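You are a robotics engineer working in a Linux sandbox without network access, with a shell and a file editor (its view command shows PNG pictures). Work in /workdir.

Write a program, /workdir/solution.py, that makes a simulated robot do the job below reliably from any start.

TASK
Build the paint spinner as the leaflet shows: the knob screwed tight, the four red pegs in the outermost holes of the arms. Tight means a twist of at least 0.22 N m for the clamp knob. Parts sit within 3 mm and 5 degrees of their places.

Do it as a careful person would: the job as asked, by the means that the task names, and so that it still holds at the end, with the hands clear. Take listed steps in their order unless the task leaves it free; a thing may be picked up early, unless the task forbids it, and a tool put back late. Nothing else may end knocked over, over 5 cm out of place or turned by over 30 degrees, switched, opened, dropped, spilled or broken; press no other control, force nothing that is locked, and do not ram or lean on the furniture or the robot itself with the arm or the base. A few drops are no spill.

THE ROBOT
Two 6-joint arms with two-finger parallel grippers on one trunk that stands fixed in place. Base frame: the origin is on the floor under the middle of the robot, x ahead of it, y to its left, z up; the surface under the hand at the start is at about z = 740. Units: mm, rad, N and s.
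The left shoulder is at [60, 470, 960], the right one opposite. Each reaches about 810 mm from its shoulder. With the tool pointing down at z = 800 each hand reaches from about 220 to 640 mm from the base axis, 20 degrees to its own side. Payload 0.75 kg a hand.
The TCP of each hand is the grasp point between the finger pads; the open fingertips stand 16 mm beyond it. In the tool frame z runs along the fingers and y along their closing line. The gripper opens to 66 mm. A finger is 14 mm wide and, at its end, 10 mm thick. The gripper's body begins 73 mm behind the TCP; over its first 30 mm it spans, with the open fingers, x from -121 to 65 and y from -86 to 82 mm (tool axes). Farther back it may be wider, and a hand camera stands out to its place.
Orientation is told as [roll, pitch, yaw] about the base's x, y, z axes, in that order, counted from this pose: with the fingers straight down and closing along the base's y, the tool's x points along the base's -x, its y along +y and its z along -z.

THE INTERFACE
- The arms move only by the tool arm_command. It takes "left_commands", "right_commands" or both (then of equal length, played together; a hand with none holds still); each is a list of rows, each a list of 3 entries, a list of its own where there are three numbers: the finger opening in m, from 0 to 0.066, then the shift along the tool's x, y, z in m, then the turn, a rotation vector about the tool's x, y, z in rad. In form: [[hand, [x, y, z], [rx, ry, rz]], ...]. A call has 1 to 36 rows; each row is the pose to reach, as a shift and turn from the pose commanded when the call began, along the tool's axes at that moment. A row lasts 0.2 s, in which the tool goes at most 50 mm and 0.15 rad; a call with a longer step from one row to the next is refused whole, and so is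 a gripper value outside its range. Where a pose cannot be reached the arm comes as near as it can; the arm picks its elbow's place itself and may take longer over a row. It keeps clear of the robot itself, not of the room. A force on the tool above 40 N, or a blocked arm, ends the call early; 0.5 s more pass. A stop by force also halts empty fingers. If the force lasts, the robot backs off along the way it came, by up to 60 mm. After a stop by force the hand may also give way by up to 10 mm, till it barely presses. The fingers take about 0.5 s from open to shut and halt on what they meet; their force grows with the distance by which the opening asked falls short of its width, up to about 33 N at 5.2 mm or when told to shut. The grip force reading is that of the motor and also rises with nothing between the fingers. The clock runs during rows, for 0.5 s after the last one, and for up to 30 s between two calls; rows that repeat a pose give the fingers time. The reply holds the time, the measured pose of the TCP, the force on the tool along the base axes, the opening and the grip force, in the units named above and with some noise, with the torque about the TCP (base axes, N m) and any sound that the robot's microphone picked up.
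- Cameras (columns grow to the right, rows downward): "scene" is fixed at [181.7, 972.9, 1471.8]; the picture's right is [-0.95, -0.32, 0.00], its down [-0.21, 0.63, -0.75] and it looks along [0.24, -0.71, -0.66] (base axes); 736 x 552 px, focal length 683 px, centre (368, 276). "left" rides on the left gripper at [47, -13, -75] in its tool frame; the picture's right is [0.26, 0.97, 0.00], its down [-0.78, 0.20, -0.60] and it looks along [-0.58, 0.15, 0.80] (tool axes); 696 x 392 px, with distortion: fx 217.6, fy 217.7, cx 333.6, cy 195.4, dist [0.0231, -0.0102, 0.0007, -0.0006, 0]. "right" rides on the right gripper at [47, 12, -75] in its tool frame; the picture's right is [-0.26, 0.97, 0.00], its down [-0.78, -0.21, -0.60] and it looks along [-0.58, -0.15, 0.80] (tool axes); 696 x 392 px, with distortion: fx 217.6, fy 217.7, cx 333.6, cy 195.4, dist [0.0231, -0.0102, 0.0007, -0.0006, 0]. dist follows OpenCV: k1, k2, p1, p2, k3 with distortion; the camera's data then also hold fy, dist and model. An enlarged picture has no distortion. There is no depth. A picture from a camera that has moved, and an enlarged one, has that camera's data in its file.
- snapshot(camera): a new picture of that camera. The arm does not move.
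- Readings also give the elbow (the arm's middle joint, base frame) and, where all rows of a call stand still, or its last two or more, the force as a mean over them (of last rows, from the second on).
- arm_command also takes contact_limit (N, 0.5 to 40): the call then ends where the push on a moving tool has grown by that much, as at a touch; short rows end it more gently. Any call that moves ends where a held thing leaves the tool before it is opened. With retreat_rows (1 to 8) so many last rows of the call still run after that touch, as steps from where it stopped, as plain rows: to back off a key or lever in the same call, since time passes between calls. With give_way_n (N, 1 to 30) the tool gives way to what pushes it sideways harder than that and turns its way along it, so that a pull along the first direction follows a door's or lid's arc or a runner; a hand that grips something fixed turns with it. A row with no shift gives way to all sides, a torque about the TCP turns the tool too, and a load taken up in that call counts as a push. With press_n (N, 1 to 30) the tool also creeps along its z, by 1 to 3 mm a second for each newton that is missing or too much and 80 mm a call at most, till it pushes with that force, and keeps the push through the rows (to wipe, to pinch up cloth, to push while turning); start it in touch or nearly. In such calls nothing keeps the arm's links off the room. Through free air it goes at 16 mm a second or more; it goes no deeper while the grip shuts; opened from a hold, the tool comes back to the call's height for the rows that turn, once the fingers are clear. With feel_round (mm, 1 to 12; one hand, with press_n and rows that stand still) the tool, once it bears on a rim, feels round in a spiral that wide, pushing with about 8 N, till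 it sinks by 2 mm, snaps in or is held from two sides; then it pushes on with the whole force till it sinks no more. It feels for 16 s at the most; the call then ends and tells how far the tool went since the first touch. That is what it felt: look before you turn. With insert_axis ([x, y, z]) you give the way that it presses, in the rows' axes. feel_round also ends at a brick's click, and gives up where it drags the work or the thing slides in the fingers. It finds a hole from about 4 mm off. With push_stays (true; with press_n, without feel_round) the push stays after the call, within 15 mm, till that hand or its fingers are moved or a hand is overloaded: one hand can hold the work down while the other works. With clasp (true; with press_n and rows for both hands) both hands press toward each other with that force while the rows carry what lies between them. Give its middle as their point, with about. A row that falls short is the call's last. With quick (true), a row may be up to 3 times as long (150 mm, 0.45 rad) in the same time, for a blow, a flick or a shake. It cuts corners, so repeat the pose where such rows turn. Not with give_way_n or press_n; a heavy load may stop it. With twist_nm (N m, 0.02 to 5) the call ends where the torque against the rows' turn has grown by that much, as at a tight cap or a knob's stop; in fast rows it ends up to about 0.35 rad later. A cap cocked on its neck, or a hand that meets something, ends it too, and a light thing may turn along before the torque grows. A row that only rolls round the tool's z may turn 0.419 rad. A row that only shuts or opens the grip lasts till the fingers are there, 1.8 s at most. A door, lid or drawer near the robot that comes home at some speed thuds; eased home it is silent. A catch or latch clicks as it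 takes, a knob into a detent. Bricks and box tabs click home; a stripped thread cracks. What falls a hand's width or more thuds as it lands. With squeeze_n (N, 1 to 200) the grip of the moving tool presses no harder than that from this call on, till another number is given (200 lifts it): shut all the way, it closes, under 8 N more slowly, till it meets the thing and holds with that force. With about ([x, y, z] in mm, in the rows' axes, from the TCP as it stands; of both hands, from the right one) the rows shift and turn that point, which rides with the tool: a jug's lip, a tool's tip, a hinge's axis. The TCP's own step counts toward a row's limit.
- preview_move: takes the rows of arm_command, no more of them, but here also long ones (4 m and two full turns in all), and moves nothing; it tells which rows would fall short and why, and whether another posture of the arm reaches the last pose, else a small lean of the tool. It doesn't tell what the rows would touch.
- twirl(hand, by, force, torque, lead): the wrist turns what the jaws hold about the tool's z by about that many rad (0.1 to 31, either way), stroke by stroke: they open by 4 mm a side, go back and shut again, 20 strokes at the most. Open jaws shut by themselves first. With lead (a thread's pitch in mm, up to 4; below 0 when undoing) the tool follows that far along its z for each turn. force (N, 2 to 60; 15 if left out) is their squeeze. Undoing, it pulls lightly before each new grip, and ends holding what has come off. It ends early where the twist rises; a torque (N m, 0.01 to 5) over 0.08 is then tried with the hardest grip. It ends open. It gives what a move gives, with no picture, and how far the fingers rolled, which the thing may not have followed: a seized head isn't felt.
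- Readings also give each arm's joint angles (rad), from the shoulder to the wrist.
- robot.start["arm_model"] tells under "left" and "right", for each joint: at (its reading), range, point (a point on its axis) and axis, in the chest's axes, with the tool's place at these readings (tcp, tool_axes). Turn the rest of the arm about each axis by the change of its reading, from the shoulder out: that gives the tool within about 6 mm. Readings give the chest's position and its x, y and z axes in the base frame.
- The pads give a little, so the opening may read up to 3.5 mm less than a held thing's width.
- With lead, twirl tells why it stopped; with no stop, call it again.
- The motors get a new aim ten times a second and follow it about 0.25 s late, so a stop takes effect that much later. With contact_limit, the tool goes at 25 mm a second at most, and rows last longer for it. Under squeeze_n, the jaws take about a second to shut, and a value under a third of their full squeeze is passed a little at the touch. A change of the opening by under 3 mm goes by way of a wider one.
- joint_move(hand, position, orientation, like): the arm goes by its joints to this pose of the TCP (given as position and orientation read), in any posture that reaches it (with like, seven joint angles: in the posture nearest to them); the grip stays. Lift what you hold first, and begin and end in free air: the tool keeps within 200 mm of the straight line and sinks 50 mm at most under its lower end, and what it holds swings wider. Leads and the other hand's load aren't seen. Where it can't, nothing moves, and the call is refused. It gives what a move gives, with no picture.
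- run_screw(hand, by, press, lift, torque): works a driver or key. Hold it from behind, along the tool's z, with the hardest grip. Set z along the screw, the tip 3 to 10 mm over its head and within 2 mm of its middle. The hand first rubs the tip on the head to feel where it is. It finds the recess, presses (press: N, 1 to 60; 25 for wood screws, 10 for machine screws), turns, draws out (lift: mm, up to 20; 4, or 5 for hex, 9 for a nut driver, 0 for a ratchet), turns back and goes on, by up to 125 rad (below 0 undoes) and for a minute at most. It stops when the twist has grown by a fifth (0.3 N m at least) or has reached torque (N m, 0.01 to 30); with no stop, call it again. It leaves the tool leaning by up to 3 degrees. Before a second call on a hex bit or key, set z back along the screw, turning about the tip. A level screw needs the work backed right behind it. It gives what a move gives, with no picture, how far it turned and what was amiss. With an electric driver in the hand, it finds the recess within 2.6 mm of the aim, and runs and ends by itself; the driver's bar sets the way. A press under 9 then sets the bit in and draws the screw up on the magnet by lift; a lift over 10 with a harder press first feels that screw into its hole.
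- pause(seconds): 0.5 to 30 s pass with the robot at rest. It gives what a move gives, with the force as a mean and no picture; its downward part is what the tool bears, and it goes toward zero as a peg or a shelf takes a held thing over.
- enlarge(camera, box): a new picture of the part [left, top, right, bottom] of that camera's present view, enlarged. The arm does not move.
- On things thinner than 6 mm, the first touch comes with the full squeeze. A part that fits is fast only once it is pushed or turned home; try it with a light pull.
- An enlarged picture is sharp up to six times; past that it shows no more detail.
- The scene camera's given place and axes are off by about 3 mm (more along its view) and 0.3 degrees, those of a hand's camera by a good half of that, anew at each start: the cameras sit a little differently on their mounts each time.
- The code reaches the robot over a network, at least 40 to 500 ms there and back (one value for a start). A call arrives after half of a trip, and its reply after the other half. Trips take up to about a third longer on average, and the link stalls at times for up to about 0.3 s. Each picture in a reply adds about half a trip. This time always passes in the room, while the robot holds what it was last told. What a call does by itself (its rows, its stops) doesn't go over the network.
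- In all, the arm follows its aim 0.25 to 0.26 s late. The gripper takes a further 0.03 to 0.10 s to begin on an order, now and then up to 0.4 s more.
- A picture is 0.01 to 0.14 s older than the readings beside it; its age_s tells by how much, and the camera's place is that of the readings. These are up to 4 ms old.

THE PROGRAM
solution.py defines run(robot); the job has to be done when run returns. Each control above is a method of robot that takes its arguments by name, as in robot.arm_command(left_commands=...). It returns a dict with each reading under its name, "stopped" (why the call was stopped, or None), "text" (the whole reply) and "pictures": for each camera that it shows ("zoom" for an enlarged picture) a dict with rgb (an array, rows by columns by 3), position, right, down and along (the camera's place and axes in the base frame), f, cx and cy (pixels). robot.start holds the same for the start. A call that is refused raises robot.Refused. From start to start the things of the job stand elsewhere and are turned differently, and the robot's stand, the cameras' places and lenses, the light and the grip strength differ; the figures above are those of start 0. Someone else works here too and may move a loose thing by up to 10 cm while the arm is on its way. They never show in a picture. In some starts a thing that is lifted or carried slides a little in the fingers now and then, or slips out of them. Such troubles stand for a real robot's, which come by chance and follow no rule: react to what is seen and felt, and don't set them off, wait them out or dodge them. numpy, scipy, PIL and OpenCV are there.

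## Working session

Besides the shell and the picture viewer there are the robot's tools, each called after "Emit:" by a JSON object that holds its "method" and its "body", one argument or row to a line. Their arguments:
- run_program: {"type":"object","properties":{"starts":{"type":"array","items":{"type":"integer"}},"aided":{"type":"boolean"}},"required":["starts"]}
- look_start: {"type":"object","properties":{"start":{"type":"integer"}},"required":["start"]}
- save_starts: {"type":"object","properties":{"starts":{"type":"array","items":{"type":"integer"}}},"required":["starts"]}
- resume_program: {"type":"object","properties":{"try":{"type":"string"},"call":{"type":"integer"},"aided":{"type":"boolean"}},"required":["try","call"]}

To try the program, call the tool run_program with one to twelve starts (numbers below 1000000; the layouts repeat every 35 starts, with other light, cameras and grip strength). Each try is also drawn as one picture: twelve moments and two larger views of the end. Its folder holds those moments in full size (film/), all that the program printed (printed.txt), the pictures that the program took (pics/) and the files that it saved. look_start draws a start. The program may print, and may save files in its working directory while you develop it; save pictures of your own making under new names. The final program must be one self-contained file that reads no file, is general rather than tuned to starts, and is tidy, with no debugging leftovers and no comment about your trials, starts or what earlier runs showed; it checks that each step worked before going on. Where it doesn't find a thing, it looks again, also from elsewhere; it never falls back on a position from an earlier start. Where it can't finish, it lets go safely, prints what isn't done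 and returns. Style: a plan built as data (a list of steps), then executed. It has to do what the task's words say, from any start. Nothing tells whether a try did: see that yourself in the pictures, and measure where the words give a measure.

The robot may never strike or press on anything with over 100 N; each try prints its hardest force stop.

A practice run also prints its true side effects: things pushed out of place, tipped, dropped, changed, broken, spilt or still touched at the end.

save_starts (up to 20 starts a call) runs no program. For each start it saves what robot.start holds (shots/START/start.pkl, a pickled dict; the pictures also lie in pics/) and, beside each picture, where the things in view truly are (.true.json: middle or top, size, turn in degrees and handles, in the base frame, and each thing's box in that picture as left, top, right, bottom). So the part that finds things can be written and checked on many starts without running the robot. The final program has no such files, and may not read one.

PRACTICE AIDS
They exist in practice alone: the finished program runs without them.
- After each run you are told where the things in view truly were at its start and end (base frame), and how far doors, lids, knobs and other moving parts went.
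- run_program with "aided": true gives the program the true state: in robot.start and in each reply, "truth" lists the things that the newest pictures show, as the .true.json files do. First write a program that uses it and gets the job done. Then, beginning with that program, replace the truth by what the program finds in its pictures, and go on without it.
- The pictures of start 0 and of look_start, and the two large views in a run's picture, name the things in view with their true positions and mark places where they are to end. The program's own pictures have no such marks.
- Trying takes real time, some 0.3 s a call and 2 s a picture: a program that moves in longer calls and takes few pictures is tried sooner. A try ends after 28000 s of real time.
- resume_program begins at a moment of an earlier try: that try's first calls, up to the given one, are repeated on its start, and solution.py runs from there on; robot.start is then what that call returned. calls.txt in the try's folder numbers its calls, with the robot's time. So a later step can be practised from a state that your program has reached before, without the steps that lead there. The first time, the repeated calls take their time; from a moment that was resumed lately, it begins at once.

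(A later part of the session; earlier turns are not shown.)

```bash
cd /workdir && cat src/m_builder.py
```

```text
# ---------------------------------------------------------------- the steps

TIGHT = 0.35
STROKE = 2.4


@dataclasses.dataclass(frozen=True)
class Seat:
    """A part's place: on which part and where in that one's axes, how far above it the two
    first meet, the ways it may be turned, and what is to be seen of that part if not all of it."""
    part: str
    on: str
    at: tuple
    depth: float
    yaws: tuple = (0.0,)
    sight: str = ""


class Builder(Hands):
    """The steps of the job.  One hand works on the spinner; the other passes it parts and holds the arms still."""

    def __init__(self, robot):
        super().__init__(robot)
        self.worker, self.coming = None, []

    def carry(self, thing, pick, put):
        self.take(thing, pick)
        self.lift()
        self.stand(put)

    def put_aside(self, thing, keep_out, depth=0):
        """Moves a loose part out of the way, to where the working hand can take it later."""
        onward = {grip: cost for grip, cost in any_grip(thing.name, [self.worker]).items() if cost < 0.3}
        _, pick, put = stopover(thing, onward, self.arms, self.but(thing), [] if thing.name == "bowl" else self.coming,
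                                keep_out, HANDOVER * (1, self.worker.sign))
        if not pick.grip or pick.blockers and depth > 1:
            raise Trouble(f"the {thing.name} cannot be put aside")
        if pick.blockers:
            self.clear_for(pick, keep_out, depth + 1)
            self.put_aside(thing, keep_out, depth + 1)
        else:
            self.carry(thing, pick, put)

    def clear_for(self, pick, keep_out=(), depth=0):
        for thing in pick.blockers:
            self.put_aside(thing, [*keep_out, hand_points(pick.grip.arm, pick.tool, pick.grip.opening)], depth)

    def make_room(self):
        """Has the foot stand where both hands reach it, with room round it for the bowl."""
        foot = self.named("foot")
        self.worker = min(self.arms, key=lambda arm: norm(SHOULDER[arm.side] - self.named("bowl").at))
        site, blockers = choose_site(foot, self.worker, self.but(foot))
        self.coming = [Thing("bowl", shifted(site, 22 * UP))]
        fixed = [thing for thing in self.things if not thing.loose] + self.coming
        blockers += [thing for thing in self.but(foot, self.named("bowl"), *blockers)
                     if thing.loose and plan_gap(site[:3, 3], thing.skin) < 260
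                     and cheapest(thing.T, any_grip(thing.name, self.arms), fixed, True).cost > 2.5]
        for thing in sorted(blockers, key=lambda thing: -thing.shape.size):
            self.put_aside(thing, [np.vstack([foot.skin, apply(site, foot.shape.skin)])])
        if norm(site[:2, 3] - foot.at[:2]) > 1:
            self.slide(foot, site[:3, 3])
        else:
            self.find(foot)
        if norm(site[:2, 3] - foot.at[:2]) > 15:
            raise Trouble("the foot is not where it should be")
        foot.T, foot.loose = upright(*foot.at[:2], BOARD_Z), False

    def slide(self, foot, site):
        """Draws the foot over the board by its boss."""
        way = np.r_[site[:2] - foot.at[:2], 0]
        pick = cheapest(foot.T, any_grip("foot", self.arms), self.but(foot), way=way)
        if not pick.grip:
            raise Trouble("the foot is out of reach")
        self.clear_for(pick, [np.vstack([foot.skin, foot.skin + way])])
        self.take(foot, pick)
        arm = pick.grip.arm
        aim = goal = shifted(arm.T, np.r_[site[:2] - foot.at[:2], 0])
        for _ in range(4):
            arm.move(aim, 8, free=False)
            short = np.r_[goal[:2, 3] - arm.T[:2, 3], 0]
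            if norm(short) < 6:
                break
            aim = shifted(aim, short * min(1.0, 30 / norm(short)))
        self.let_go()
        self.check_resting(foot, self.picture(arm, foot, foot.at))

    def ways_onto(self, seat):
        """The grips that can hold a part on its seat, each with the best way to do so."""
        parent = self.named(seat.on)
        others = [thing for thing in self.but(parent) if thing.name != seat.part or not thing.loose]
        ends = seatings(seat.part, [parent.T @ upright(*seat.at, yaw) for yaw in seat.yaws], self.arms, others)
        if not ends:
            raise Trouble(f"no hand reaches the place of the {seat.part}")
        return ends

    def next_move(self, seat, offers):
        """Which part to pick up for a seat and how, and where to stand it first if no one grip serves at both ends.
        What has fallen into the bowl comes first, while there is most room for the fingers."""
        picks = {thing: cheapest(thing.T, offers, self.but(thing), True)
                 for thing in self.things if thing.name == seat.part and thing.loose}
        site = self.named(seat.on).at
        for thing in sorted(picks, key=lambda thing: (thing.at[2] < BOARD_Z + 20, picks[thing].cost, norm(thing.at - site))):
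            if picks[thing].cost > min(offers.values()) + MOVE_COST:
                cost, first, stop = stopover(thing, offers, self.arms, self.but(thing))
                if cost + MOVE_COST < picks[thing].cost:
                    return thing, first, stop
            if picks[thing].grip:
                return thing, picks[thing], None
        raise Trouble(f"the {seat.part} is out of reach")

    def fit_part(self, seat):
        """Brings a part to its seat."""
        for _ in range(6):
            ends = self.ways_onto(seat)
            thing, pick, stop = self.next_move(seat, {grip: end.cost for grip, end in ends.items()})
            if sits(thing.T, self.place_of(seat)):
                thing.T, thing.loose = turned_like(self.place_of(seat), np.eye(4), thing.T, 0.0), False
            elif pick.blockers:
                self.clear_for(pick)
            elif stop:
                self.carry(thing, pick, stop)
            else:
                self.take(thing, pick)
                self.lift()
                self.seat(seat, ends[pick.grip])
            if not thing.loose:
                self.coming = []
                return
        raise Trouble(f"the {seat.part} could not be brought to its place")

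    def empty_holes(self, seats):
        """Looks which of the seats hold no peg, and for any peg that has come out."""
        middle, empty, views = self.named("hub").at + 45 * UP, list(seats), []
        unsure = [thing for thing in self.things if thing.name == "peg" and thing.at[2] > middle[2] - 25]
        while unsure and len(views) < 3:
            views += self.lookout(middle, views, [self.worker]) or [self.snapshot(self.worker)]
            view = self.closeup(self.worker, middle, 115)
            if self.locate(KNOB_HOME, [view], turn=0.8) is None:
                continue
            for seat in list(empty):
                place = self.place_of(seat)
                if unsure and view.shows(apply(place, [20 * UP]))[0]:
                    peg = min(unsure, key=lambda peg: norm(peg.at - place[:3, 3]))
                    near = self.closeup(self.worker, apply(place, 15 * UP), 50)
                    if self.seen_on(seat, peg, near, self.recheck(seat, near, place)):
                        unsure.remove(peg)
                        empty.remove(seat)
        for peg in unsure:
            peg.loose = peg.lost = True
        self.recover()
        return empty

    def fit_pegs(self, seats):
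        """Fills the holes, the most awkward first, till a look shows a peg in each."""
        for _ in range(5):
            empty = self.empty_holes(seats)
            if not empty:
                return
            for seat in sorted(empty, key=lambda seat: -min(end.cost for end in self.ways_onto(seat).values())):
                self.fit_part(seat)
        raise Trouble("the pegs do not stay in")

    def look_at_rotor(self):
        """Measures how the crossed arms stand; they turn freely."""
        arm, hub = self.worker, self.named("hub")
        self.travel(arm, self.over_knob(0.0, 135))
        arm.fingers(WIDE_OPEN)
        if self.locate(KNOB_HOME, [self.closeup(arm, hub.at + 40 * UP, 115)], turn=0.8) is None:
            raise Trouble("the arms are not seen")

    def over_knob(self, roll, height):
        """The working hand straight over the hub, its wrist rolled by this much."""
        at = self.named("hub").at
        return tool_pose(at + height * UP, heading(at - SHOULDER[self.worker.side]) - roll)

    def brake_pose(self):
        """Where the other hand, astride the bowl's wall, stands in the way of the arms, and the way outward
        from there; None if an arm is where the finger has to go."""
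        arm, bowl, options = self.worker.partner, self.named("bowl"), []
        home = heading(SHOULDER[arm.side] - bowl.at)
        for turn, way in itertools.product(np.arange(-0.6, 0.61, 0.075), (-1, 1)):
            tip = apply(bowl.T, 48 * UP) + 84 * rot_z(home + turn)[:, 0]
            T = tool_pose(tip, home + turn + np.pi, 0.67) @ pose(rot_z(way * np.pi / 2)) @ pose(p=(-2.5, -way * 33, -16))
            points = hand_points(arm, T, WIDE_OPEN)
            room = min(self.named(name).gap(points) for name in ("blue arm", "orange arm"))
            options.append((arm.strain(T) + turn ** 2 + (8 / max(room, 0.1)) ** 2 + (way == arm.sign), T, rot_z(home + turn)[:, 0]))
        cost, T, out = min(options, key=lambda option: option[0])
        return (T, out) if cost < 12 else None

    def reach_knob(self, roll):
        """Puts the open fingers round the knob; gives the hand's pose."""
        arm = self.worker
        arm.move(self.over_knob(roll, 110))
        self.locate(KNOB_HOME, [self.closeup(arm, self.named("knob").at, 60)])
        arm.fingers(46)
        arm.settle(self.over_knob(roll, 66), speed=6)
        return self.over_knob(roll, 66)

    def leave_knob(self):
        self.worker.fingers(50, squeeze_n=200)
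        self.worker.move(shifted(self.worker.T, 60 * UP), 10, free=False)

    def make_way_for_brake(self):
        """Turns the rotor by its knob till the other hand can get between the arms."""
        for _ in range(4):
            self.look_at_rotor()
            found = self.brake_pose()
            if found:
                return found
            self.reach_knob(-0.3)
            self.worker.fingers(0, squeeze_n=15)
            self.roll(0.6, 0.04, 3.0)
            self.leave_knob()
        raise Trouble("the other hand cannot reach the arms")

    def roll(self, by, step, sink=0.0, **options):
        """Rolls the working hand about its own axis; gives how far it went."""
        arm, count = self.worker, int(abs(by) / step) + 1
        before = arm.q[5]
        arm.send([[arm.opening / 1000, [0, 0, sink * s / 1000], [0, 0, by * s]] for s in np.arange(1, count + 1) / count], **options)
        return arm.q[5] - before

    def tighten(self):
        """Screws the knob home in strokes while the other hand stops the arms, then pulls it tight."""
        arm, helper, knob, hub = self.worker, self.worker.partner, self.named("knob"), self.named("hub")
        brake, out = self.make_way_for_brake()
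        centre = self.reach_knob(np.clip(wrap(heading(hub.at - SHOULDER[arm.side]) - heading(-out)), -0.9, 0.9) - STROKE / 2)
        helper.fingers(WIDE_OPEN)
        self.travel(helper, shifted(brake, 90 * UP + 150 * out), alone=False)
        helper.move(shifted(brake, 90 * UP + 30 * out), 15)
        helper.settle(shifted(brake, 40 * UP), tries=2)
        helper.settle(brake, 1.0, 3, 5)
        helper.relax()
        try:
            self.screw(centre, brake)
        finally:
            self.leave_knob()
            helper.move(shifted(brake, 60 * UP), 8, free=False)
            helper.move(shifted(brake, 90 * UP + 150 * out), 15)
        knob.T = self.place_of(KNOB_HOME)
        self.look_at_rotor()
        arm.move(self.over_knob(0.0, 95), 15)
        self.check_seated(arm, knob, KNOB_HOME, knob.T)

    def screw(self, centre, brake):
        arm, helper = self.worker, self.worker.partner
        first = arm.joints(centre)[5]

        def regrip(squeeze):
            arm.fingers(46)
            self.roll(first - arm.q[5], 0.4)
            if norm(arm.T[:3, 3] - centre[:3, 3]) > 1.0:
                arm.settle(centre, tries=3)
                arm.relax()
            if abs(helper.T[2, 3] - brake[2, 3]) > 2:
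                helper.aim([inverse(helper.side, shifted(helper.command, 0.5 * (brake[2, 3] - helper.T[2, 3]) * UP))] * 2)
            arm.fingers(0, squeeze_n=squeeze)
            if abs(arm.width - 33) > 4:
                raise Trouble("the knob is not between the fingers")

        short = 0
        for stroke in range(26):
            regrip(15)
            sink = 3.0 if stroke < 2 else 0.0
            short = short + 1 if self.roll(STROKE, 0.25, sink, twist_nm=0.2) < 1.0 else 0
            if short == 2:
                break
        else:
            raise Trouble("the knob does not come home")
        firm = 0
        for _ in range(6):
            regrip(200)
            self.roll(1.0, 0.03, twist_nm=TIGHT)
            firm = firm + 1 if "torque" in (arm.stopped or "") else 0
            if firm == 2:
                return
        raise Trouble("the knob does not get tight")

    def withdraw(self):
        for arm in self.arms:
            self.park(arm)

    def free_hand(self):
        """Sets down what is still in the fingers; where it comes to rest has to be seen."""
        if not self.held:
            return
        thing, arm = self.held, self.grip.arm
        thing.lost = True
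        if arm.fingers(0, squeeze_n=200) < 1.2:
            thing.T, self.held = arm.T @ self.in_hand, None
            arm.move(shifted(arm.T, 30 * UP), 10)
            return
        tool = turned_like(thing.T, inv(self.in_hand), arm.T, 0.0)
        if arm.T[2, 3] > tool[2, 3] + 30 or not thing.on_bench:
            arm.move(shifted(arm.T, 40 * UP), 3, free=False)
            tool = stopover(thing, any_grip(thing.name, self.arms), self.arms, self.but(thing), held=self.grip)[2].tool
            if tool is None:
                raise Trouble(f"there is no room to set the {thing.name} down")
            self.travel(arm, shifted(tool, 50 * UP), sag=30)
        self.lower(tool, 40, 3)
        self.let_go()

    def recover(self):
        """After trouble: frees the hand and finds what is lost, so that the step can be tried again."""
        self.free_hand()
        for thing in self.things:
            if thing.lost:
                self.find(thing)

    def give_up(self):
        """Leaves the bench safe: nothing in the fingers and the hands away."""
        for action in (self.free_hand, self.withdraw):
            with contextlib.suppress(Trouble, self.robot.Refused):
                action()


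KNOB_HOME = Seat("knob", "orange arm", (0, 0, 12), 0)
PLAN = [
    ("find the parts", Builder.survey),
    ("stand the foot within reach", Builder.make_room),
    ("put the bowl on the foot", Builder.fit_part, Seat("bowl", "foot", (0, 0, 22), 14)),
    ("put the bearing on the spindle", Builder.fit_part, Seat("bearing", "foot", (0, 0, 36), 26, sight="spindle")),
    ("put the hub on the bearing", Builder.fit_part, Seat("hub", "foot", (0, 0, 40), 22, sight="spindle")),
    ("lay the blue arm on the hub", Builder.fit_part, Seat("blue arm", "hub", (0, 0, 30), 23, (0, np.pi / 2))),
    ("lay the orange arm across it", Builder.fit_part, Seat("orange arm", "blue arm", (0, 0, 0), 17, (np.pi / 2,))),
    ("set the knob on the stud", Builder.fit_part, Seat("knob", "orange arm", (0, 0, 19), 4)),
    ("screw the knob tight", Builder.tighten),
    ("put the pegs in the outermost holes", Builder.fit_pegs,
     [Seat("peg", arm, (x, 0, 1), 11) for arm in ("blue arm", "orange arm") for x in (-92, 92)]),
    ("take the hands away", Builder.withdraw),
]


def run(robot):
    builder = Builder(robot)
    for number, (title, action, *details) in enumerate(PLAN):
        for _ in range(6):
            try:
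                builder.recover()
                action(builder, *details)
                break
            except (Trouble, robot.Refused) as trouble:
                print(f"{title}: {trouble}")
        else:
            builder.give_up()
            print("not done:", "; ".join(step[0] for step in PLAN[number:]))
            return
```

```bash
cd /workdir && cat dev/an.py dev/tr.sh dev/ep.py dev/rattle.py dev/tbowl.py dev/rec.py dev/trace.py dev/ed.py; cat build.py
```

```text
import sys;sys.path.insert(0,'/workdir/dev')
from sol import *
import pickle,os,time,glob
from tfit import draw,sheet
np.set_printoptions(precision=1,suppress=True,linewidth=200)
class R:pass
exec(open('/workdir/dev/rec.py').read())
class Run:
    def __init__(s,name):
        s.dir=d=glob.glob(f'/workdir/runs/{name}')[0];s.L=list(_read(d+'/log.pkl'));s.F=pickle.load(open(d+'/fits.pkl','rb')) if os.path.exists(d+'/fits.pkl') else []
        r=R();r.start=_unpack(s.L[0][2]);s.B=Builder(r);s.A={a.side:a for a in s.B.arms}
        if not os.path.exists(d+'/calib.pkl'):
            V=[s.view(i) for i in range(1,38) if s.L[i][0]=='snapshot'][:16];calibrate(s.B.arms,V);pickle.dump([(a.offsets,a.flex,a.mount) for a in s.B.arms],open(d+'/calib.pkl','wb'))
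        for a,c in zip(s.B.arms,pickle.load(open(d+'/calib.pkl','rb'))): a.offsets,a.flex,a.mount=c
    def at(s,i):
        j=max(k for k in range(i+1) if 'left_position' in s.L[k][2])
        for a in s.A.values(): a.read(s.L[j][2])
    def view(s,i):
        s.at(i);n,k,r=s.L[i];return View(list(_unpack(r)['pictures'].values())[0],s.A[k['camera']])
    def truth(s,i,name,at):
        t=[t for t in s.L[i][2].get('truth',[]) if name.split()[0] in t['name'] and ('holder' in t['name'])==(name=='holder') and ('board' in t['name'])==(name=='board')]
        return min(t,key=lambda t:norm(np.array(t['centre'])-at)) if t else None
    def fits(s,a,b,names=None,least=0):
        for n,name,g,T,q,v in s.F:
            if a<=n<=b and name in KINDS and (not names or name in names) and q>=least:
                c=apply(T,(0,0,SHAPES[name].skin[:,2].max()/2));t=s.truth(n,name,c)
                print(n,name,'%.2f'%q,'d',T[:3,3]-g[:3,3],'tilt %.1f'%np.degrees(angle(T[:3,2],UP)),*(['err',c-t['centre'],'t',t['tilt']] if t else []),len(v))
    def pic(s,i,name=None,k=-1,which=3,size=(696,392)):
        f=[x for x in s.F if x[0]==i and (name is None or x[1]==name)];f=[f[k]] if name else list({x[1]:x for x in sorted(f,key=lambda x:x[4])}.values())
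        im=draw(s.view(i),[(SHAPES[x[1]],x[which],()) for x in f],size);cv2.putText(im,str(i),(4,16),0,.55,(0,255,255),2);return im
#!/bin/bash
# tr.sh RUN a b : trace lines with call numbers a..b, repeated fits folded
awk -v a=$2 -v b=$3 '$1>=a && $1<=b' /workdir/runs/$1/trace.txt | cut -c1-170 | awk '{k=$1" "$4; if($3=="fit"){ if(k==p) next; p=k}; $2=""; print}' | sed 's/\[ /[/g'
from an import *
np.set_printoptions(precision=1,suppress=True,linewidth=200)
for spec in sys.argv[1:]:
    name,a,b=spec.split(':');r=Run(name);print(name);base=None
    for i in range(int(a),int(b)+1):
        n,k,x=r.L[i]
        if n=='arm_command':
            r.at(i);s='left' if 'left_commands' in k else 'right';A=r.A[s];p=apply(A.T,PAD)
            if base is None: base=p*(1,1,0)
            T=x.get('truth',[]);bl=[t for t in T if 'blue' in t['name']]
            print(i,len(k[s+'_commands']),p-base,'F',A.force,'w',A.width,'j3 %.2f'%A.q[2],[l for l in x['text'].splitlines() if 'heard' in l],bl and (bl[0]['yaw'],bl[0]['tilt']),[(int(t['centre'][2]),t['tilt']) for t in T if t['name']=='carrier peg' and t['centre'][2]>770])
from an import *
for d in sorted(glob.glob('/workdir/runs/'+sys.argv[1])):
    name=os.path.basename(d);r=Run(name);tr=open(r.dir+'/trace.txt').read().splitlines()
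    a=min([int(l.split()[0]) for l in tr if 'fit_part peg' in l] or [10**6]);last={};print('==',name)
    E=[int(l.split()[0]) for l in tr if ' ease_in ' in l];C=[int(l.split()[0]) for l in tr if 'check_seated' in l or 'line_up' in l or 'free_hand' in l]
    for e in E:
        end=min([c for c in C if c>e] or [len(r.L)-1]);out=[];last={}
        for i in range(e,end+1):
            n,k,R=r.L[i];t=R.get('truth') or [];bl=[x for x in t if 'blue' in x['name']]
            if not bl or n!='arm_command': continue
            c=np.array(bl[0]['centre']);now={}
            for x in t:
                v=np.array(x['centre'])-c
                if x['name']=='carrier peg' and norm(v[:2])<130 and v[2]>0: now[int(((np.degrees(heading(v))-bl[0]['yaw']+45)%360)//90)]=(x['yaw'],norm(v[:2]),x['centre'][2],x['tilt'])
            if not last: h=max(now,key=lambda q:now[q][2]);others=len(now)-1
            spin=max([abs(wrap(now[q][0]-last[q][0],360)) if q in now else 999 for q in last if q!=h] or [0])
            if h in now and now[h][2]<849: out.append('%.0f/%.0f%s%s'%(now[h][2]-837,now[h][1],'t%d'%bl[0]['tilt'] if bl[0]['tilt'] else '','*%d'%spin if spin>4 else ''))
            elif spin>4: out.append('*%d'%spin)
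            last=now
        print(e,others,' '.join(out))
import sys;sys.path.insert(0,'dev')
from tplan import *
np.set_printoptions(precision=1,suppress=True,linewidth=200)
def world(c,yaw,npegs=3):
    s=Sim(11);s.survey();s.things=[t for t in s.things if t.name in('board','leaflet','holder')];s.worker=s.arms[0]
    s.things+=[Thing('foot',upright(*c,746)),Thing('bowl',upright(*c,768)),Thing('hub',upright(*c,786,yaw)),Thing('blue arm',upright(*c,816,yaw)),Thing('orange arm',upright(*c,816,yaw+np.pi/2)),Thing('knob',upright(*c,828))]
    s.things+=[Thing('peg',upright(*(np.array(c)+92*rot_z(yaw+k*np.pi/2)[:2,0]),817)) for k in range(1,1+npegs)]
    return s
if __name__=='__main__':
    s=world((475,189),np.radians(55),3);peg=Thing('peg',upright(453,276,771),True);s.things.append(peg)
    for g in any_grip('peg',s.arms[:1]):
        best=[]
        for yaw in np.arange(24)*np.pi/12:
            tool=peg.T@pose(rot_z(yaw))@g.on_part();P=hand_points(g.arm,tool,g.opening)
            for nm,Q in(('at',P),('up',np.vstack([P[::3]+25*UP,P[::3]+50*UP]))):
                gaps={t.name:t.gap(Q) for t in s.but(peg)};k=min(gaps,key=gaps.get)
                if nm=='at': e=[round(gaps[k],1),k,round(yaw,2),round(g.arm.strain(tool),1)]
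                else: e+=[round(gaps[k],1),k]
            best.append(e)
        print(g.lean,max(best,key=lambda e:min(e[0],e[4])))


# ---- dev recorder; REPLAY=(folder, n) repeats the first n replies of that try (use with resume_program call=n)
import pickle as _pk, traceback as _tb, time as _time, os as _os
REPLAY=None
def _pack(r): return dict(r,pictures={c:dict(p,rgb=cv2.imencode('.png',p['rgb'],[cv2.IMWRITE_PNG_COMPRESSION,1])[1]) for c,p in (r.get('pictures') or {}).items()})
def _unpack(r): return dict(r,pictures={c:dict(p,rgb=cv2.imdecode(p['rgb'],1) if p['rgb'].ndim<3 else p['rgb']) for c,p in (r.get('pictures') or {}).items()})
def _read(path):
    for p in [path]+[path+str(k) for k in range(1,40)]:
        if not _os.path.exists(p): return
        f=open(p,'rb')
        while True:
            try: x=_pk.load(f)
            except EOFError: break
            yield from (x if isinstance(x,list) else [x])
class Recorder:
    def __init__(s,robot):
        s.r=robot;s.Refused=robot.Refused;s.warned=False;s.start=robot.start;s.upto=0;s.part=0;s.t=0
        if REPLAY: s.old=_read(f'/workdir/runs/{REPLAY[0]}/log.pkl');s.upto=REPLAY[1];s.start=_unpack(next(s.old)[2])
        s.f=open('log.pkl','wb');_pk.dump(('start',{},_pack(s.start)),s.f);s.n=0;s.truth=s.start.get('truth')
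    def __getattr__(s,name):
        def call(**kw):
            if s.n<s.upto:
                n,k,r=next(s.old);r=_unpack(r)
                if (n!=name or sorted(k)!=sorted(kw)) and not s.warned: s.warned=True;print('REPLAY MISMATCH at',s.n+1,n,name)
                for key in kw:
                    if key.endswith('_commands') and key in k: kw[key][:]=k[key]
                kw=k
            else: r=getattr(s.r,name)(**kw)
            s.n+=1;_pk.dump((name,kw,_pack(r)),s.f);s.t=r.get('time_s',s.t)
            if s.f.tell()>30e6: s.f.close();s.part+=1;s.f=open('log.pkl%d'%s.part,'wb')
            if r.get('truth'): s.truth=r['truth']
            return r
        return call
    def save(s): s.f.close()


# ---- dev tracing
np.set_printoptions(precision=1,suppress=True,linewidth=200)
_T0=_time.time();_depth=[0];_R=[None];_FITS=[]
def _show(x):
    if isinstance(x,Thing): return '%s%s'%(x.name,x.at.round())
    if isinstance(x,Reach): return '%s%d/%.2f(%.1f)@%s'%(x.grip.arm.side[0],x.grip.along,x.grip.lean,x.cost,x.T[:2,3].round()) if x.grip else 'NONE'
    if isinstance(x,Seat): return x.part+str(x.at)
    if isinstance(x,(float,np.floating)): return '%.2f'%x
    if isinstance(x,(bool,np.bool_,int)): return str(x)
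    return ''
_OUT=[]
def _log(*a):
    if not _OUT: _OUT.append(open('trace.txt','w'))
    print('%4d %4.0f'%(_R[0].n,_R[0].t),' '*_depth[0],*a,file=_OUT[0],flush=True)
def _wrap(cls,name,after=None):
    f=getattr(cls,name)
    def g(self,*a,**k):
        if not after: _log(name,*[s for s in map(_show,a) if s])
        _depth[0]+=1
        try: r=f(self,*a,**k)
        except Trouble as e:
            if not getattr(e,'told',0): e.told=1;_log('TROUBLE',e)
            raise
        finally: _depth[0]-=1
        if after: _log(name,after(self,r,*a))
        return r
    setattr(cls,name,g)
def _truth(name,at):
    name=name.replace('spindle','foot').replace('collar','bowl');t=[t for t in (_R[0].truth or []) if name.split()[0] in t['name'] and ('holder' in t['name'])==(name=='holder')]
    if not t: return None
    return min(t,key=lambda t:norm(np.array(t['centre'][:2])-at[:2]))
def _err(name,T):
    t=_truth(name,T[:3,3])
    if not t or name in('board','leaflet'): return ''
    c=apply(T,(0,0,SHAPES[name.replace('collar','bowl')].skin[:,2].max()/2))
    return 'err%s t%.0f'%(c-t['centre'],t['tilt'])
_fit=fit
def fit(views,shape,guess,*a,**k):
    T,s=_fit(views,shape,guess,*a,**k);name=([n for n in SHAPES if SHAPES[n] is shape] or ['?'])[0]
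    _FITS.append((_R[0].n,name,guess,T,s,[getattr(v,'n',0) for v in views]))
    if _VERB[0] and name!='?': _log('  fit',name,'%.2f'%s,'d',T[:3,3]-guess[:3,3],'tilt %.1f'%np.degrees(angle(T[:3,2],UP)),_err(name,T))
    return T,s
_VERB=[0];_vinit=View.__init__
def _vi(self,*a): _vinit(self,*a);self.n=_R[0].n
View.__init__=_vi
for _n in('find','take','stand','seat','put_aside','slide','fit_part','tighten','make_room','look_at_rotor','check_seated','screw','line_up','empty_holes','free_hand','ease_in','lookout'): _wrap(Builder,_n)
def _surveyed(s,r):
    _VERB[0]=1;_pk.dump([(a.offsets,a.flex,a.mount) for a in s.arms],open('calib.pkl','wb'))
    return 'cpu %.0f '%_time.process_time()+' '.join(map(_show,s.things))
_wrap(Builder,'survey',_surveyed)
_sits=sits
def sits(T,target):
    r=_sits(T,target);_log('sits',r,(inv(target)@T)[:3,3],'tilt %.1f'%np.degrees(angle(T[:3,2],target[:3,2])));return r
_wrap(Builder,'lower',lambda s,r,tool,*a:'off %s F %s w %.1f'%(s.grip.arm.T[:3,3]-tool[:3,3],s.grip.arm.force,s.grip.arm.width))
_wrap(Builder,'roll',lambda s,r,by,*a:'%.2f of %.2f M %s z %.1f %s'%(r,by,s.worker.reply[s.worker.side+'_moment'][2],s.worker.T[2,3],(s.worker.stopped or '')[:20]))
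_wrap(Builder,'seen_on',lambda s,r,seat,thing,view,target:'%s colour %.2f'%(r,view.has_colour(thing.name,target)))
_move=Arm.move
def _mv(self,goal,speed=30.0,free=True):
    T0=self.T;_move(self,goal,speed,free)
    if speed==1.5: _log('   step',goal[:3,3]-T0[:3,3],'went',self.T[:3,3]-T0[:3,3],'w %.1f'%self.width)
Arm.move=_mv
PLAN=[(t,getattr(Builder,f.__name__),*a) for t,f,*a in PLAN]
_run=run
def run(robot):
    _R[0]=robot=Recorder(robot)
    try: _run(robot)
    except Exception: print(_tb.format_exc()[-900:]);_log(_tb.format_exc())
    finally: _log('END cpu %.0f real %.0f rss %d'%(_time.process_time(),_time.time()-_T0,__import__('resource').getrusage(0).ru_maxrss/1000));robot.save();_pk.dump(_FITS,open('fits.pkl','wb'))
def sub(f,a,b):
    f='/workdir/'+f;s=open(f).read();assert s.count(a)==1,(f,a,s.count(a));open(f,'w').write(s.replace(a,b))
#!/usr/bin/env python3
"""build.py [dev files...]: concatenates src/*.py (+ dev files) into solution.py; also writes dev/sol.py (src only) for imports"""
import sys,glob
s=''.join(open(f).read() for f in sorted(glob.glob('/workdir/src/*.py')))
open('/workdir/dev/sol.py','w').write(s)
open('/workdir/solution.py','w').write(s+''.join('\n'+open(f).read() for f in sys.argv[1:]))
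compile(open('/workdir/solution.py').read(),'solution.py','exec')
```

```bash
cd /workdir && for r in runs/030_*; do echo "== $r"; grep -v '^\[' $r/printed.txt | grep -v '^ ' | head -20 | cut -c1-170; done; ls runs/030_start42 | head -20; df -h /workdir | tail -1
```

```text
== runs/030_start0
put the hub on the bearing: the right hand was stopped: stopped in row 18 (right hand): the held thing left the tool; the commanded pose is now the measured one
lay the blue arm on the hub: the left hand was stopped: stopped in row 8 (left hand): the held thing left the tool; the commanded pose is now the measured one
put the pegs in the outermost holes: the peg is not in its place
put the pegs in the outermost holes: the peg is out of reach
put the pegs in the outermost holes: the peg is out of reach
put the pegs in the outermost holes: the peg is out of reach
put the pegs in the outermost holes: the peg is out of reach
put the pegs in the outermost holes: the peg is out of reach
not done: put the pegs in the outermost holes; take the hands away
== runs/030_start11
put the pegs in the outermost holes: the peg does not go on
put the pegs in the outermost holes: the peg has slipped
put the pegs in the outermost holes: the peg is out of reach
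put the pegs in the outermost holes: the peg is out of reach
put the pegs in the outermost holes: the peg is out of reach
put the pegs in the outermost holes: the peg is out of reach
not done: put the pegs in the outermost holes; take the hands away
== runs/030_start12
put the hub on the bearing: something has been moved
put the pegs in the outermost holes: the peg is not seen in the fingers
put the pegs in the outermost holes: the peg has slipped
put the pegs in the outermost holes: the fingers closed to 0 mm on the peg
== runs/030_start14
put the bowl on the foot: the bowl is not seen in the fingers
put the bowl on the foot: the left hand was stopped: stopped in row 9 (left hand): the held thing left the tool; the commanded pose is now the measured one
put the bowl on the foot: the bowl is not seen in the fingers
put the hub on the bearing: the hub is not where it was
put the hub on the bearing: the hub is not where it was
put the hub on the bearing: the hub is not where it was
put the hub on the bearing: the hub is not where it was
put the hub on the bearing: the hub is not where it was
put the hub on the bearing: the hub is not where it was
not done: put the hub on the bearing; lay the blue arm on the hub; lay the orange arm across it; set the knob on the stud; screw the knob tight; put the pegs in the outer
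== runs/030_start17
lay the orange arm across it: the orange arm is not where it was
lay the orange arm across it: the orange arm has slipped
put the pegs in the outermost holes: the peg has slipped
put the pegs in the outermost holes: the peg is out of reach
put the pegs in the outermost holes: the peg is out of reach
put the pegs in the outermost holes: the peg is out of reach
put the pegs in the outermost holes: the peg is out of reach
put the pegs in the outermost holes: the peg is out of reach
not done: put the pegs in the outermost holes; take the hands away
== runs/030_start38
== runs/030_start40
screw the knob tight: the knob is not between the fingers
put the pegs in the outermost holes: the peg is out of reach
put the pegs in the outermost holes: the peg is out of reach
put the pegs in the outermost holes: the peg is out of reach
put the pegs in the outermost holes: the peg is out of reach
put the pegs in the outermost holes: the peg is out of reach
put the pegs in the outermost holes: the peg is out of reach
not done: put the pegs in the outermost holes; take the hands away
== runs/030_start42
stand the foot within reach: the left hand was stopped: stopped in row 5 (left hand): the force on the tool passed its limit at 50 N (the readings are from after the stop
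stand the foot within reach: the left hand was stopped: stopped in row 6 (left hand): the force on the tool passed its limit at 51 N (the readings are from after the stop
stand the foot within reach: the left hand was stopped: stopped in row 6 (left hand): the force on the tool passed its limit at 42 N (the readings are from after the stop
== runs/030_start43
put the bowl on the foot: the bowl is not where it was
== runs/030_start44
lay the orange arm across it: the orange arm is not seen in the fingers
put the pegs in the outermost holes: the peg is not in its place
put the pegs in the outermost holes: the peg is not in its place
put the pegs in the outermost holes: the peg is out of reach
put the pegs in the outermost holes: the peg is out of reach
put the pegs in the outermost holes: the peg is out of reach
put the pegs in the outermost holes: the peg is out of reach
not done: put the pegs in the outermost holes; take the hands away
calib.pkl
calls.txt
film
film.png
fits.pkl
log.pkl
log.pkl1
log.pkl2
pics
printed.txt
solution.py
trace.txt
/dev/vda        252G  3.5G   78G   5% /
```

```bash
cd /workdir/dev && ./tr.sh 030_start42 30 170 | cut -c1-150 | head -90
```

```text
40  find hub[438. -218. 741.]
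40  lookout
44  survey cpu 56 board[457. 288. 746.] holder[557. -4. 749.] foot[328. 318. 747.] bowl[427. 618. 746.] blue arm[288. -153. 747.] orange arm[478. -2. 
44  free_hand
44  make_room
44  put_aside knob[284. 140. 745.]
44  take knob[284. 140. 745.] l0/0.00(0.0)@[284. 140.]
50  fit orange arm 0.96 d [0.4 0.4 -0.1] tilt 0.7 err[5. -6.3 1.4] t0
50  fit knob 0.82 d [0.1 0.5 1. ] tilt 0.1 err[5.9 -2.6 0.2] t0
50  fit bearing 0.91 d [-1.1 -0.2 0.6] tilt 0.7 err[6. -4.1 0.6] t0
52  fit knob 0.80 d [0.1 1. 0.4] tilt 0.0 err[5.9 -2.2 0.4] t0
54  fit knob 0.84 d [-0. 0. 0.5] tilt 0.1 err[5.9 -2.2 0.5] t0
63  stand l0/0.00(0.0)@[533. 200.]
65  fit orange arm 0.99 d [-0.4 1.8 -0.3] tilt 1.0 err[4.1 -4.9 1.2] t0
65  fit peg 0.74 d [-1.7 0.2 0.6] tilt 0.4 err[5.8 -5.9 -0.4] t0
67  fit knob 0.92 d [1.4 -0.4 -1.2] tilt 0.7 err[7.4 -5.9 1.6] t1
71  lower off [0.2 0.6 0.7] F [-5.3 4.5 7.7] w 32.8
75  fit knob 0.80 d [-0.4 0.1 1.7] tilt 0.1 err[6.5 -6.4 1.7] t0
75  put_aside bearing[384. 170. 746.]
75  take bearing[384. 170. 746.] l0/0.00(0.0)@[384. 170.]
79  fit orange arm 0.98 d [-0.3 0.7 -0.2] tilt 0.8 err[4.3 -6. 1.4] t0
79  fit bearing 0.91 d [-1.1 0.4 1.7] tilt 0.2 err[6.1 -3.6 1.7] t0
79  fit peg 0.80 d [1.6 -0.5 -0.8] tilt 0.7 err[8.9 -6.6 -1.8] t0
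81  fit bearing 0.98 d [-1. 0.3 1.3] tilt 0.2 err[6.1 -3.7 1.1] t0
83  fit bearing 0.99 d [-0. 0.1 1.2] tilt 0.3 err[6.1 -3.6 1. ] t0
91  stand l0/0.00(0.0)@[534. 309.]
95  fit bearing 1.00 d [1.2 -0.3 -0.3] tilt 0.7 err[7.9 -6.2 1.2] t1
100  lower off [0.7 -0.9 1.5] F [-5.7 0.9 8.3] w 30.8
104  fit bearing 1.00 d [-0.2 0.2 0.3] tilt 0.2 err[8.9 -6.1 0.1] t0
104  slide foot[328. 318. 747.]
104  take foot[328. 318. 747.] l0/0.00(0.0)@[328. 318.]
108  fit foot 0.78 d [-0.2 0.9 0.3] tilt 0.6 err[8.5 -2.7 1. ] t0
110  fit foot 0.78 d [0. 1.2 0.8] tilt 0.5 err[8.7 -2.4 0.8] t0
112  fit foot 0.77 d [0.1 -0.1 1. ] tilt 0.7 err[8.7 -2.5 1. ] t0
121  TROUBLE the left hand was stopped: stopped in row 5 (left hand): the force on the tool passed its limit at 50 N (the readings are from after the 
121  free_hand
123  lower off [-0.4 -0.6 -2.3] F [1.2 -4.1 -0.7] w 39.7
126  find foot[328. 318. 745.]
126  lookout
130  fit foot 0.78 d [0.5 0.1 1.7] tilt 0.3 err[8.7 -3.4 1.7] t0
130  make_room
130  slide foot[329. 319. 748.]
130  take foot[329. 319. 748.] l0/0.00(0.0)@[329. 319.]
134  fit foot 0.83 d [-0.1 0.3 -0.9] tilt 0.6 err[8.4 -3. 0.8] t0
136  fit foot 0.77 d [-0.3 0.3 1. ] tilt 0.5 err[8.3 -2.9 1. ] t0
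138  fit foot 0.75 d [0.1 -0. 0.8] tilt 0.7 err[8.3 -2.9 0.8] t0
147  TROUBLE the left hand was stopped: stopped in row 6 (left hand): the force on the tool passed its limit at 51 N (the readings are from after the 
147  free_hand
149  lower off [1.3 -2.6 -1.9] F [4.9 -4.1 -4.3] w 39.5
152  find foot[330. 316. 745.]
152  lookout
156  fit foot 0.84 d [-0. -0.5 1.9] tilt 0.4 err[9.1 -2.5 1.9] t0
156  make_room
156  slide foot[329. 319. 748.]
156  take foot[329. 319. 748.] l0/0.00(0.0)@[329. 319.]
160  fit foot 0.76 d [-0.2 0.1 -0.6] tilt 0.6 err[8.7 -2.1 1.3] t0
162  fit foot 0.79 d [-0.3 0. 1.1] tilt 0.5 err[8.7 -2.1 1.1] t0
164  fit foot 0.77 d [0.1 -0.1 1. ] tilt 0.7 err[8.8 -2.2 1. ] t0
```

```bash
cd /workdir/dev && ./tr.sh 030_start14 30 420 | grep -v 'fit \(bearing\|spindle\|foot\|knob\|peg\|orange\|blue\)' | cut -c1-150 | head -130
```

```text
40  find hub[323. -299. 745.]
40  lookout
44  survey cpu 55 board[495. 146. 745.] holder[600. -144. 747.] foot[384. 182. 747.] bowl[449. 441. 746.] blue arm[466. -144. 746.] orange arm[548. -3
44  free_hand
44  make_room
44  find foot[384. 182. 747.]
44  lookout
50  free_hand
50  fit_part bowl(0, 0, 22)
50  sits False [64.9 258.4 -22.2] tilt 0.4
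50  take bowl[449. 441. 746.] l0/0.00(0.0)@[449. 441.]
56  fit bowl 0.93 d [-0. 0.6 0.4] tilt 0.3 err[-4.4 2.1 0.4] t0
58  fit bowl 0.92 d [-0.1 -0. -0. ] tilt 0.1 err[-4.4 2.2 -0. ] t0
66  seat bowl(0, 0, 22) l0/0.00(0.0)@[384. 182.]
66  line_up bowl(0, 0, 22)
68  fit collar 0.97 d [7.6 -4.1 -1.5] tilt 0.6 err[-3. 1.6 -0.2] t0
72  fit collar 0.96 d [0. -0. -0.] tilt 0.1 err[-3.4 1.3 0.4] t0
83  lower off [-0.2 -0.2 -1. ] F [-4.6 2. 4.4] w 2.7
84  fit collar 0.44 d [5.1 -1.5 -2.6] tilt 2.7 err[-0.2 0.3 -3.8] t1
84  TROUBLE the bowl is not seen in the fingers
84  free_hand
105  lower off [0.3 0.3 1.3] F [1.4 1.5 15.3] w 2.7
108  find bowl[492. 408. 745.]
108  lookout
112  fit bowl 0.96 d [-0.7 -0.7 -0.1] tilt 0.0 err[-3.6 2.1 -0.1] t0
112  fit_part bowl(0, 0, 22)
112  sits False [107.3 223.9 -22.1] tilt 0.0
112  take bowl[491. 407. 746.] l0/0.00(0.0)@[491. 407.]
118  fit bowl 0.97 d [-0. 0.7 0.5] tilt 0.3 err[-3.8 2.7 0.5] t0
120  fit bowl 0.97 d [-0.1 -0.1 0.5] tilt 0.3 err[-4. 2.7 0.5] t0
128  seat bowl(0, 0, 22) l0/0.00(0.0)@[384. 183.]
128  line_up bowl(0, 0, 22)
129  TROUBLE the left hand was stopped: stopped in row 9 (left hand): the held thing left the tool; the commanded pose is now the measured one
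129  free_hand
131  find bowl[486. 407. 824.]
131  lookout
135  fit bowl 0.99 d [-0.8 0.2 -0.1] tilt 0.1 err[-3.4 1.2 -0.1] t0
135  fit_part bowl(0, 0, 22)
135  sits False [101.5 225.1 -22.1] tilt 0.1
135  take bowl[486. 408. 746.] l0/0.00(0.0)@[486. 408.]
141  fit bowl 0.97 d [-0.4 0.9 0.5] tilt 0.3 err[-4. 2. 0.5] t0
143  fit bowl 0.96 d [0.1 -0. 0.4] tilt 0.3 err[-3.9 2. 0.4] t0
151  seat bowl(0, 0, 22) l0/0.00(0.0)@[384. 183.]
151  line_up bowl(0, 0, 22)
153  fit collar 0.99 d [5. -2.8 0.8] tilt 0.4 err[-3.2 1.4 -0.5] t0
157  fit collar 0.95 d [0. -0.1 -0.1] tilt 0.4 err[-3.9 1.5 0.1] t1
168  lower off [0.1 -0.1 -1.1] F [-1.4 0.4 5.4] w 3.0
169  fit collar 0.45 d [4.6 -0.9 -2.2] tilt 2.3 err[0.2 0. -2.8] t1
169  TROUBLE the bowl is not seen in the fingers
169  free_hand
189  lower off [0.2 0.2 3.3] F [-1.6 0.9 5. ] w 3.0
192  find bowl[489. 408. 750.]
192  lookout
196  fit bowl 0.95 d [0.4 -0.3 -0.1] tilt 0.0 err[-3.7 1.2 -0.1] t0
196  fit_part bowl(0, 0, 22)
196  sits False [104.4 224. -22.1] tilt 0.0
196  take bowl[488. 407. 746.] l0/0.00(0.0)@[488. 407.]
202  fit bowl 1.00 d [0.1 0.5 0.6] tilt 0.3 err[-3.8 1.7 0.6] t0
204  fit bowl 0.98 d [-0.3 0. 0.4] tilt 0.3 err[-4. 1.7 0.4] t0
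212  seat bowl(0, 0, 22) l0/0.00(0.0)@[384. 183.]
212  line_up bowl(0, 0, 22)
214  fit collar 0.77 d [-0. 1.7 -1.3] tilt 1.4 err[-4.3 2.8 0.9] t1
218  fit collar 1.00 d [-0. -1.5 -1.4] tilt 0.9 err[-2.9 1.1 -0.2] t1
229  lower off [0.1 -0.7 -0.7] F [-0.1 0.7 4.2] w 3.1
230  fit collar 0.48 d [4.2 -1.7 -2.5] tilt 0.6 err[0.2 -0.8 -2.5] t0
230  sits False [3.4 -1.9 -3.1] tilt 0.5
231  line_up bowl(0, 0, 22)
233  fit collar 1.00 d [-4.2 1.4 2.2] tilt 0.5 err[-3.1 1.2 -0.8] t0
237  fit collar 0.96 d [-0. 0.1 0.1] tilt 0.2 err[-4.1 1.7 -0.4] t0
249  lower off [0.1 -0.3 -0.9] F [2. -0.2 10.3] w 3.1
250  fit collar 0.97 d [-0.6 -1. 0.3] tilt 1.4 err[-3.4 1.3 -0.9] t0
250  sits True [-0.1 -0.3 -0.9] tilt 1.4
253  check_seated bowl[384. 182. 767.] bowl(0, 0, 22)
254  fit bowl 0.93 d [0.1 0.5 0.1] tilt 0.5 err[-3.3 2.2 0.1] t0
254  sits True [0.1 0.5 0.1] tilt 0.3
254  seen_on True colour 0.74
254  free_hand
254  fit_part bearing(0, 0, 36)
254  sits False [30.4 -421.9 -35.7] tilt 0.1
254  take bearing[414. -239. 746.] r0/0.00(0.0)@[414. -239.]
273  stand r0/0.00(0.2)@[353. -28.]
282  lower off [2.2 -0. 2.1] F [-1.3 -1.9 5.7] w 30.8
286  sits False [-28.9 -211.2 -34.9] tilt 0.3
286  take bearing[355. -28. 747.] l0/0.00(0.5)@[355. -28.]
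305  seat bearing(0, 0, 36) l0/0.00(0.5)@[384. 183.]
305  line_up bearing(0, 0, 36)
327  lower off [0.2 -0.3 1.7] F [-5.8 5.4 13.9] w 30.9
328  sits True [-0. 0.2 1.7] tilt 1.4
331  check_seated bearing[384. 182. 782.] bearing(0, 0, 36)
332  sits True [-0.4 0.3 2.5] tilt 0.4
332  seen_on True colour 0.03
332  free_hand
332  fit_part hub(0, 0, 40)
332  sits False [-60.4 -481.2 -41.1] tilt 0.3
332  take hub[324. -298. 745.] r0/0.00(0.0)@[324. -298.]
338  fit hub 0.52 d [0.5 0.5 1.1] tilt 1.1 err[-1.2 1. 0.9] t13
340  fit hub 0.36 d [-0.6 -0.8 -0. ] tilt 0.2 err[-1.9 -0.3 1. ] t13
340  TROUBLE the hub is not where it was
340  free_hand
340  find hub[324. -298. 745.]
340  lookout
344  fit hub 0.63 d [0.1 0.3 -1.3] tilt 0.4 err[-1.4 0.8 -0.3] t13
344  fit_part hub(0, 0, 40)
344  sits False [-60.4 -481. -41.3] tilt 0.4
344  take hub[324. -298. 745.] r0/0.00(0.0)@[324. -298.]
348  fit hub 0.48 d [0.5 0.1 1. ] tilt 1.3 err[-1.4 0.9 0.7] t13
350  fit hub 0.37 d [-0.1 -0.1 -0.8] tilt 0.9 err[-1.8 0.5 0.2] t13
350  TROUBLE the hub is not where it was
350  free_hand
350  find hub[324. -298. 745.]
350  lookout
354  fit hub 0.64 d [-0.3 -0.1 -1.6] tilt 0.2 err[-1.8 0.5 -0.6] t13
354  fit_part hub(0, 0, 40)
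354  sits False [-60.9 -481.3 -41.6] tilt 0.2
354  take hub[323. -299. 744.] r0/0.00(0.0)@[323. -299.]
358  fit hub 0.48 d [1.2 0.6 1.6] tilt 1.2 err[-1.1 0.9 1. ] t13
360  fit hub 0.41 d [0.6 0.1 -0.9] tilt 1.0 err[-1.5 0.4 0. ] t13
360  TROUBLE the hub is not where it was
360  free_hand
360  find hub[323. -299. 744.]
360  lookout
364  fit hub 0.68 d [0.5 0.3 -1.3] tilt 0.4 err[-1.5 0.7 -0.3] t13
364  fit_part hub(0, 0, 40)
364  sits False [-60.5 -481. -41.3] tilt 0.4
364  take hub[324. -298. 745.] r0/0.00(0.0)@[324. -298.]
368  fit hub 0.50 d [0.9 0.2 1.1] tilt 1.3 err[-1. 1.1 0.8] t13
370  fit hub 0.37 d [-0.1 -0.1 -0.6] tilt 0.8 err[-1.8 0.5 0.4] t13
370  TROUBLE the hub is not where it was
370  free_hand
370  find hub[324. -298. 745.]
```

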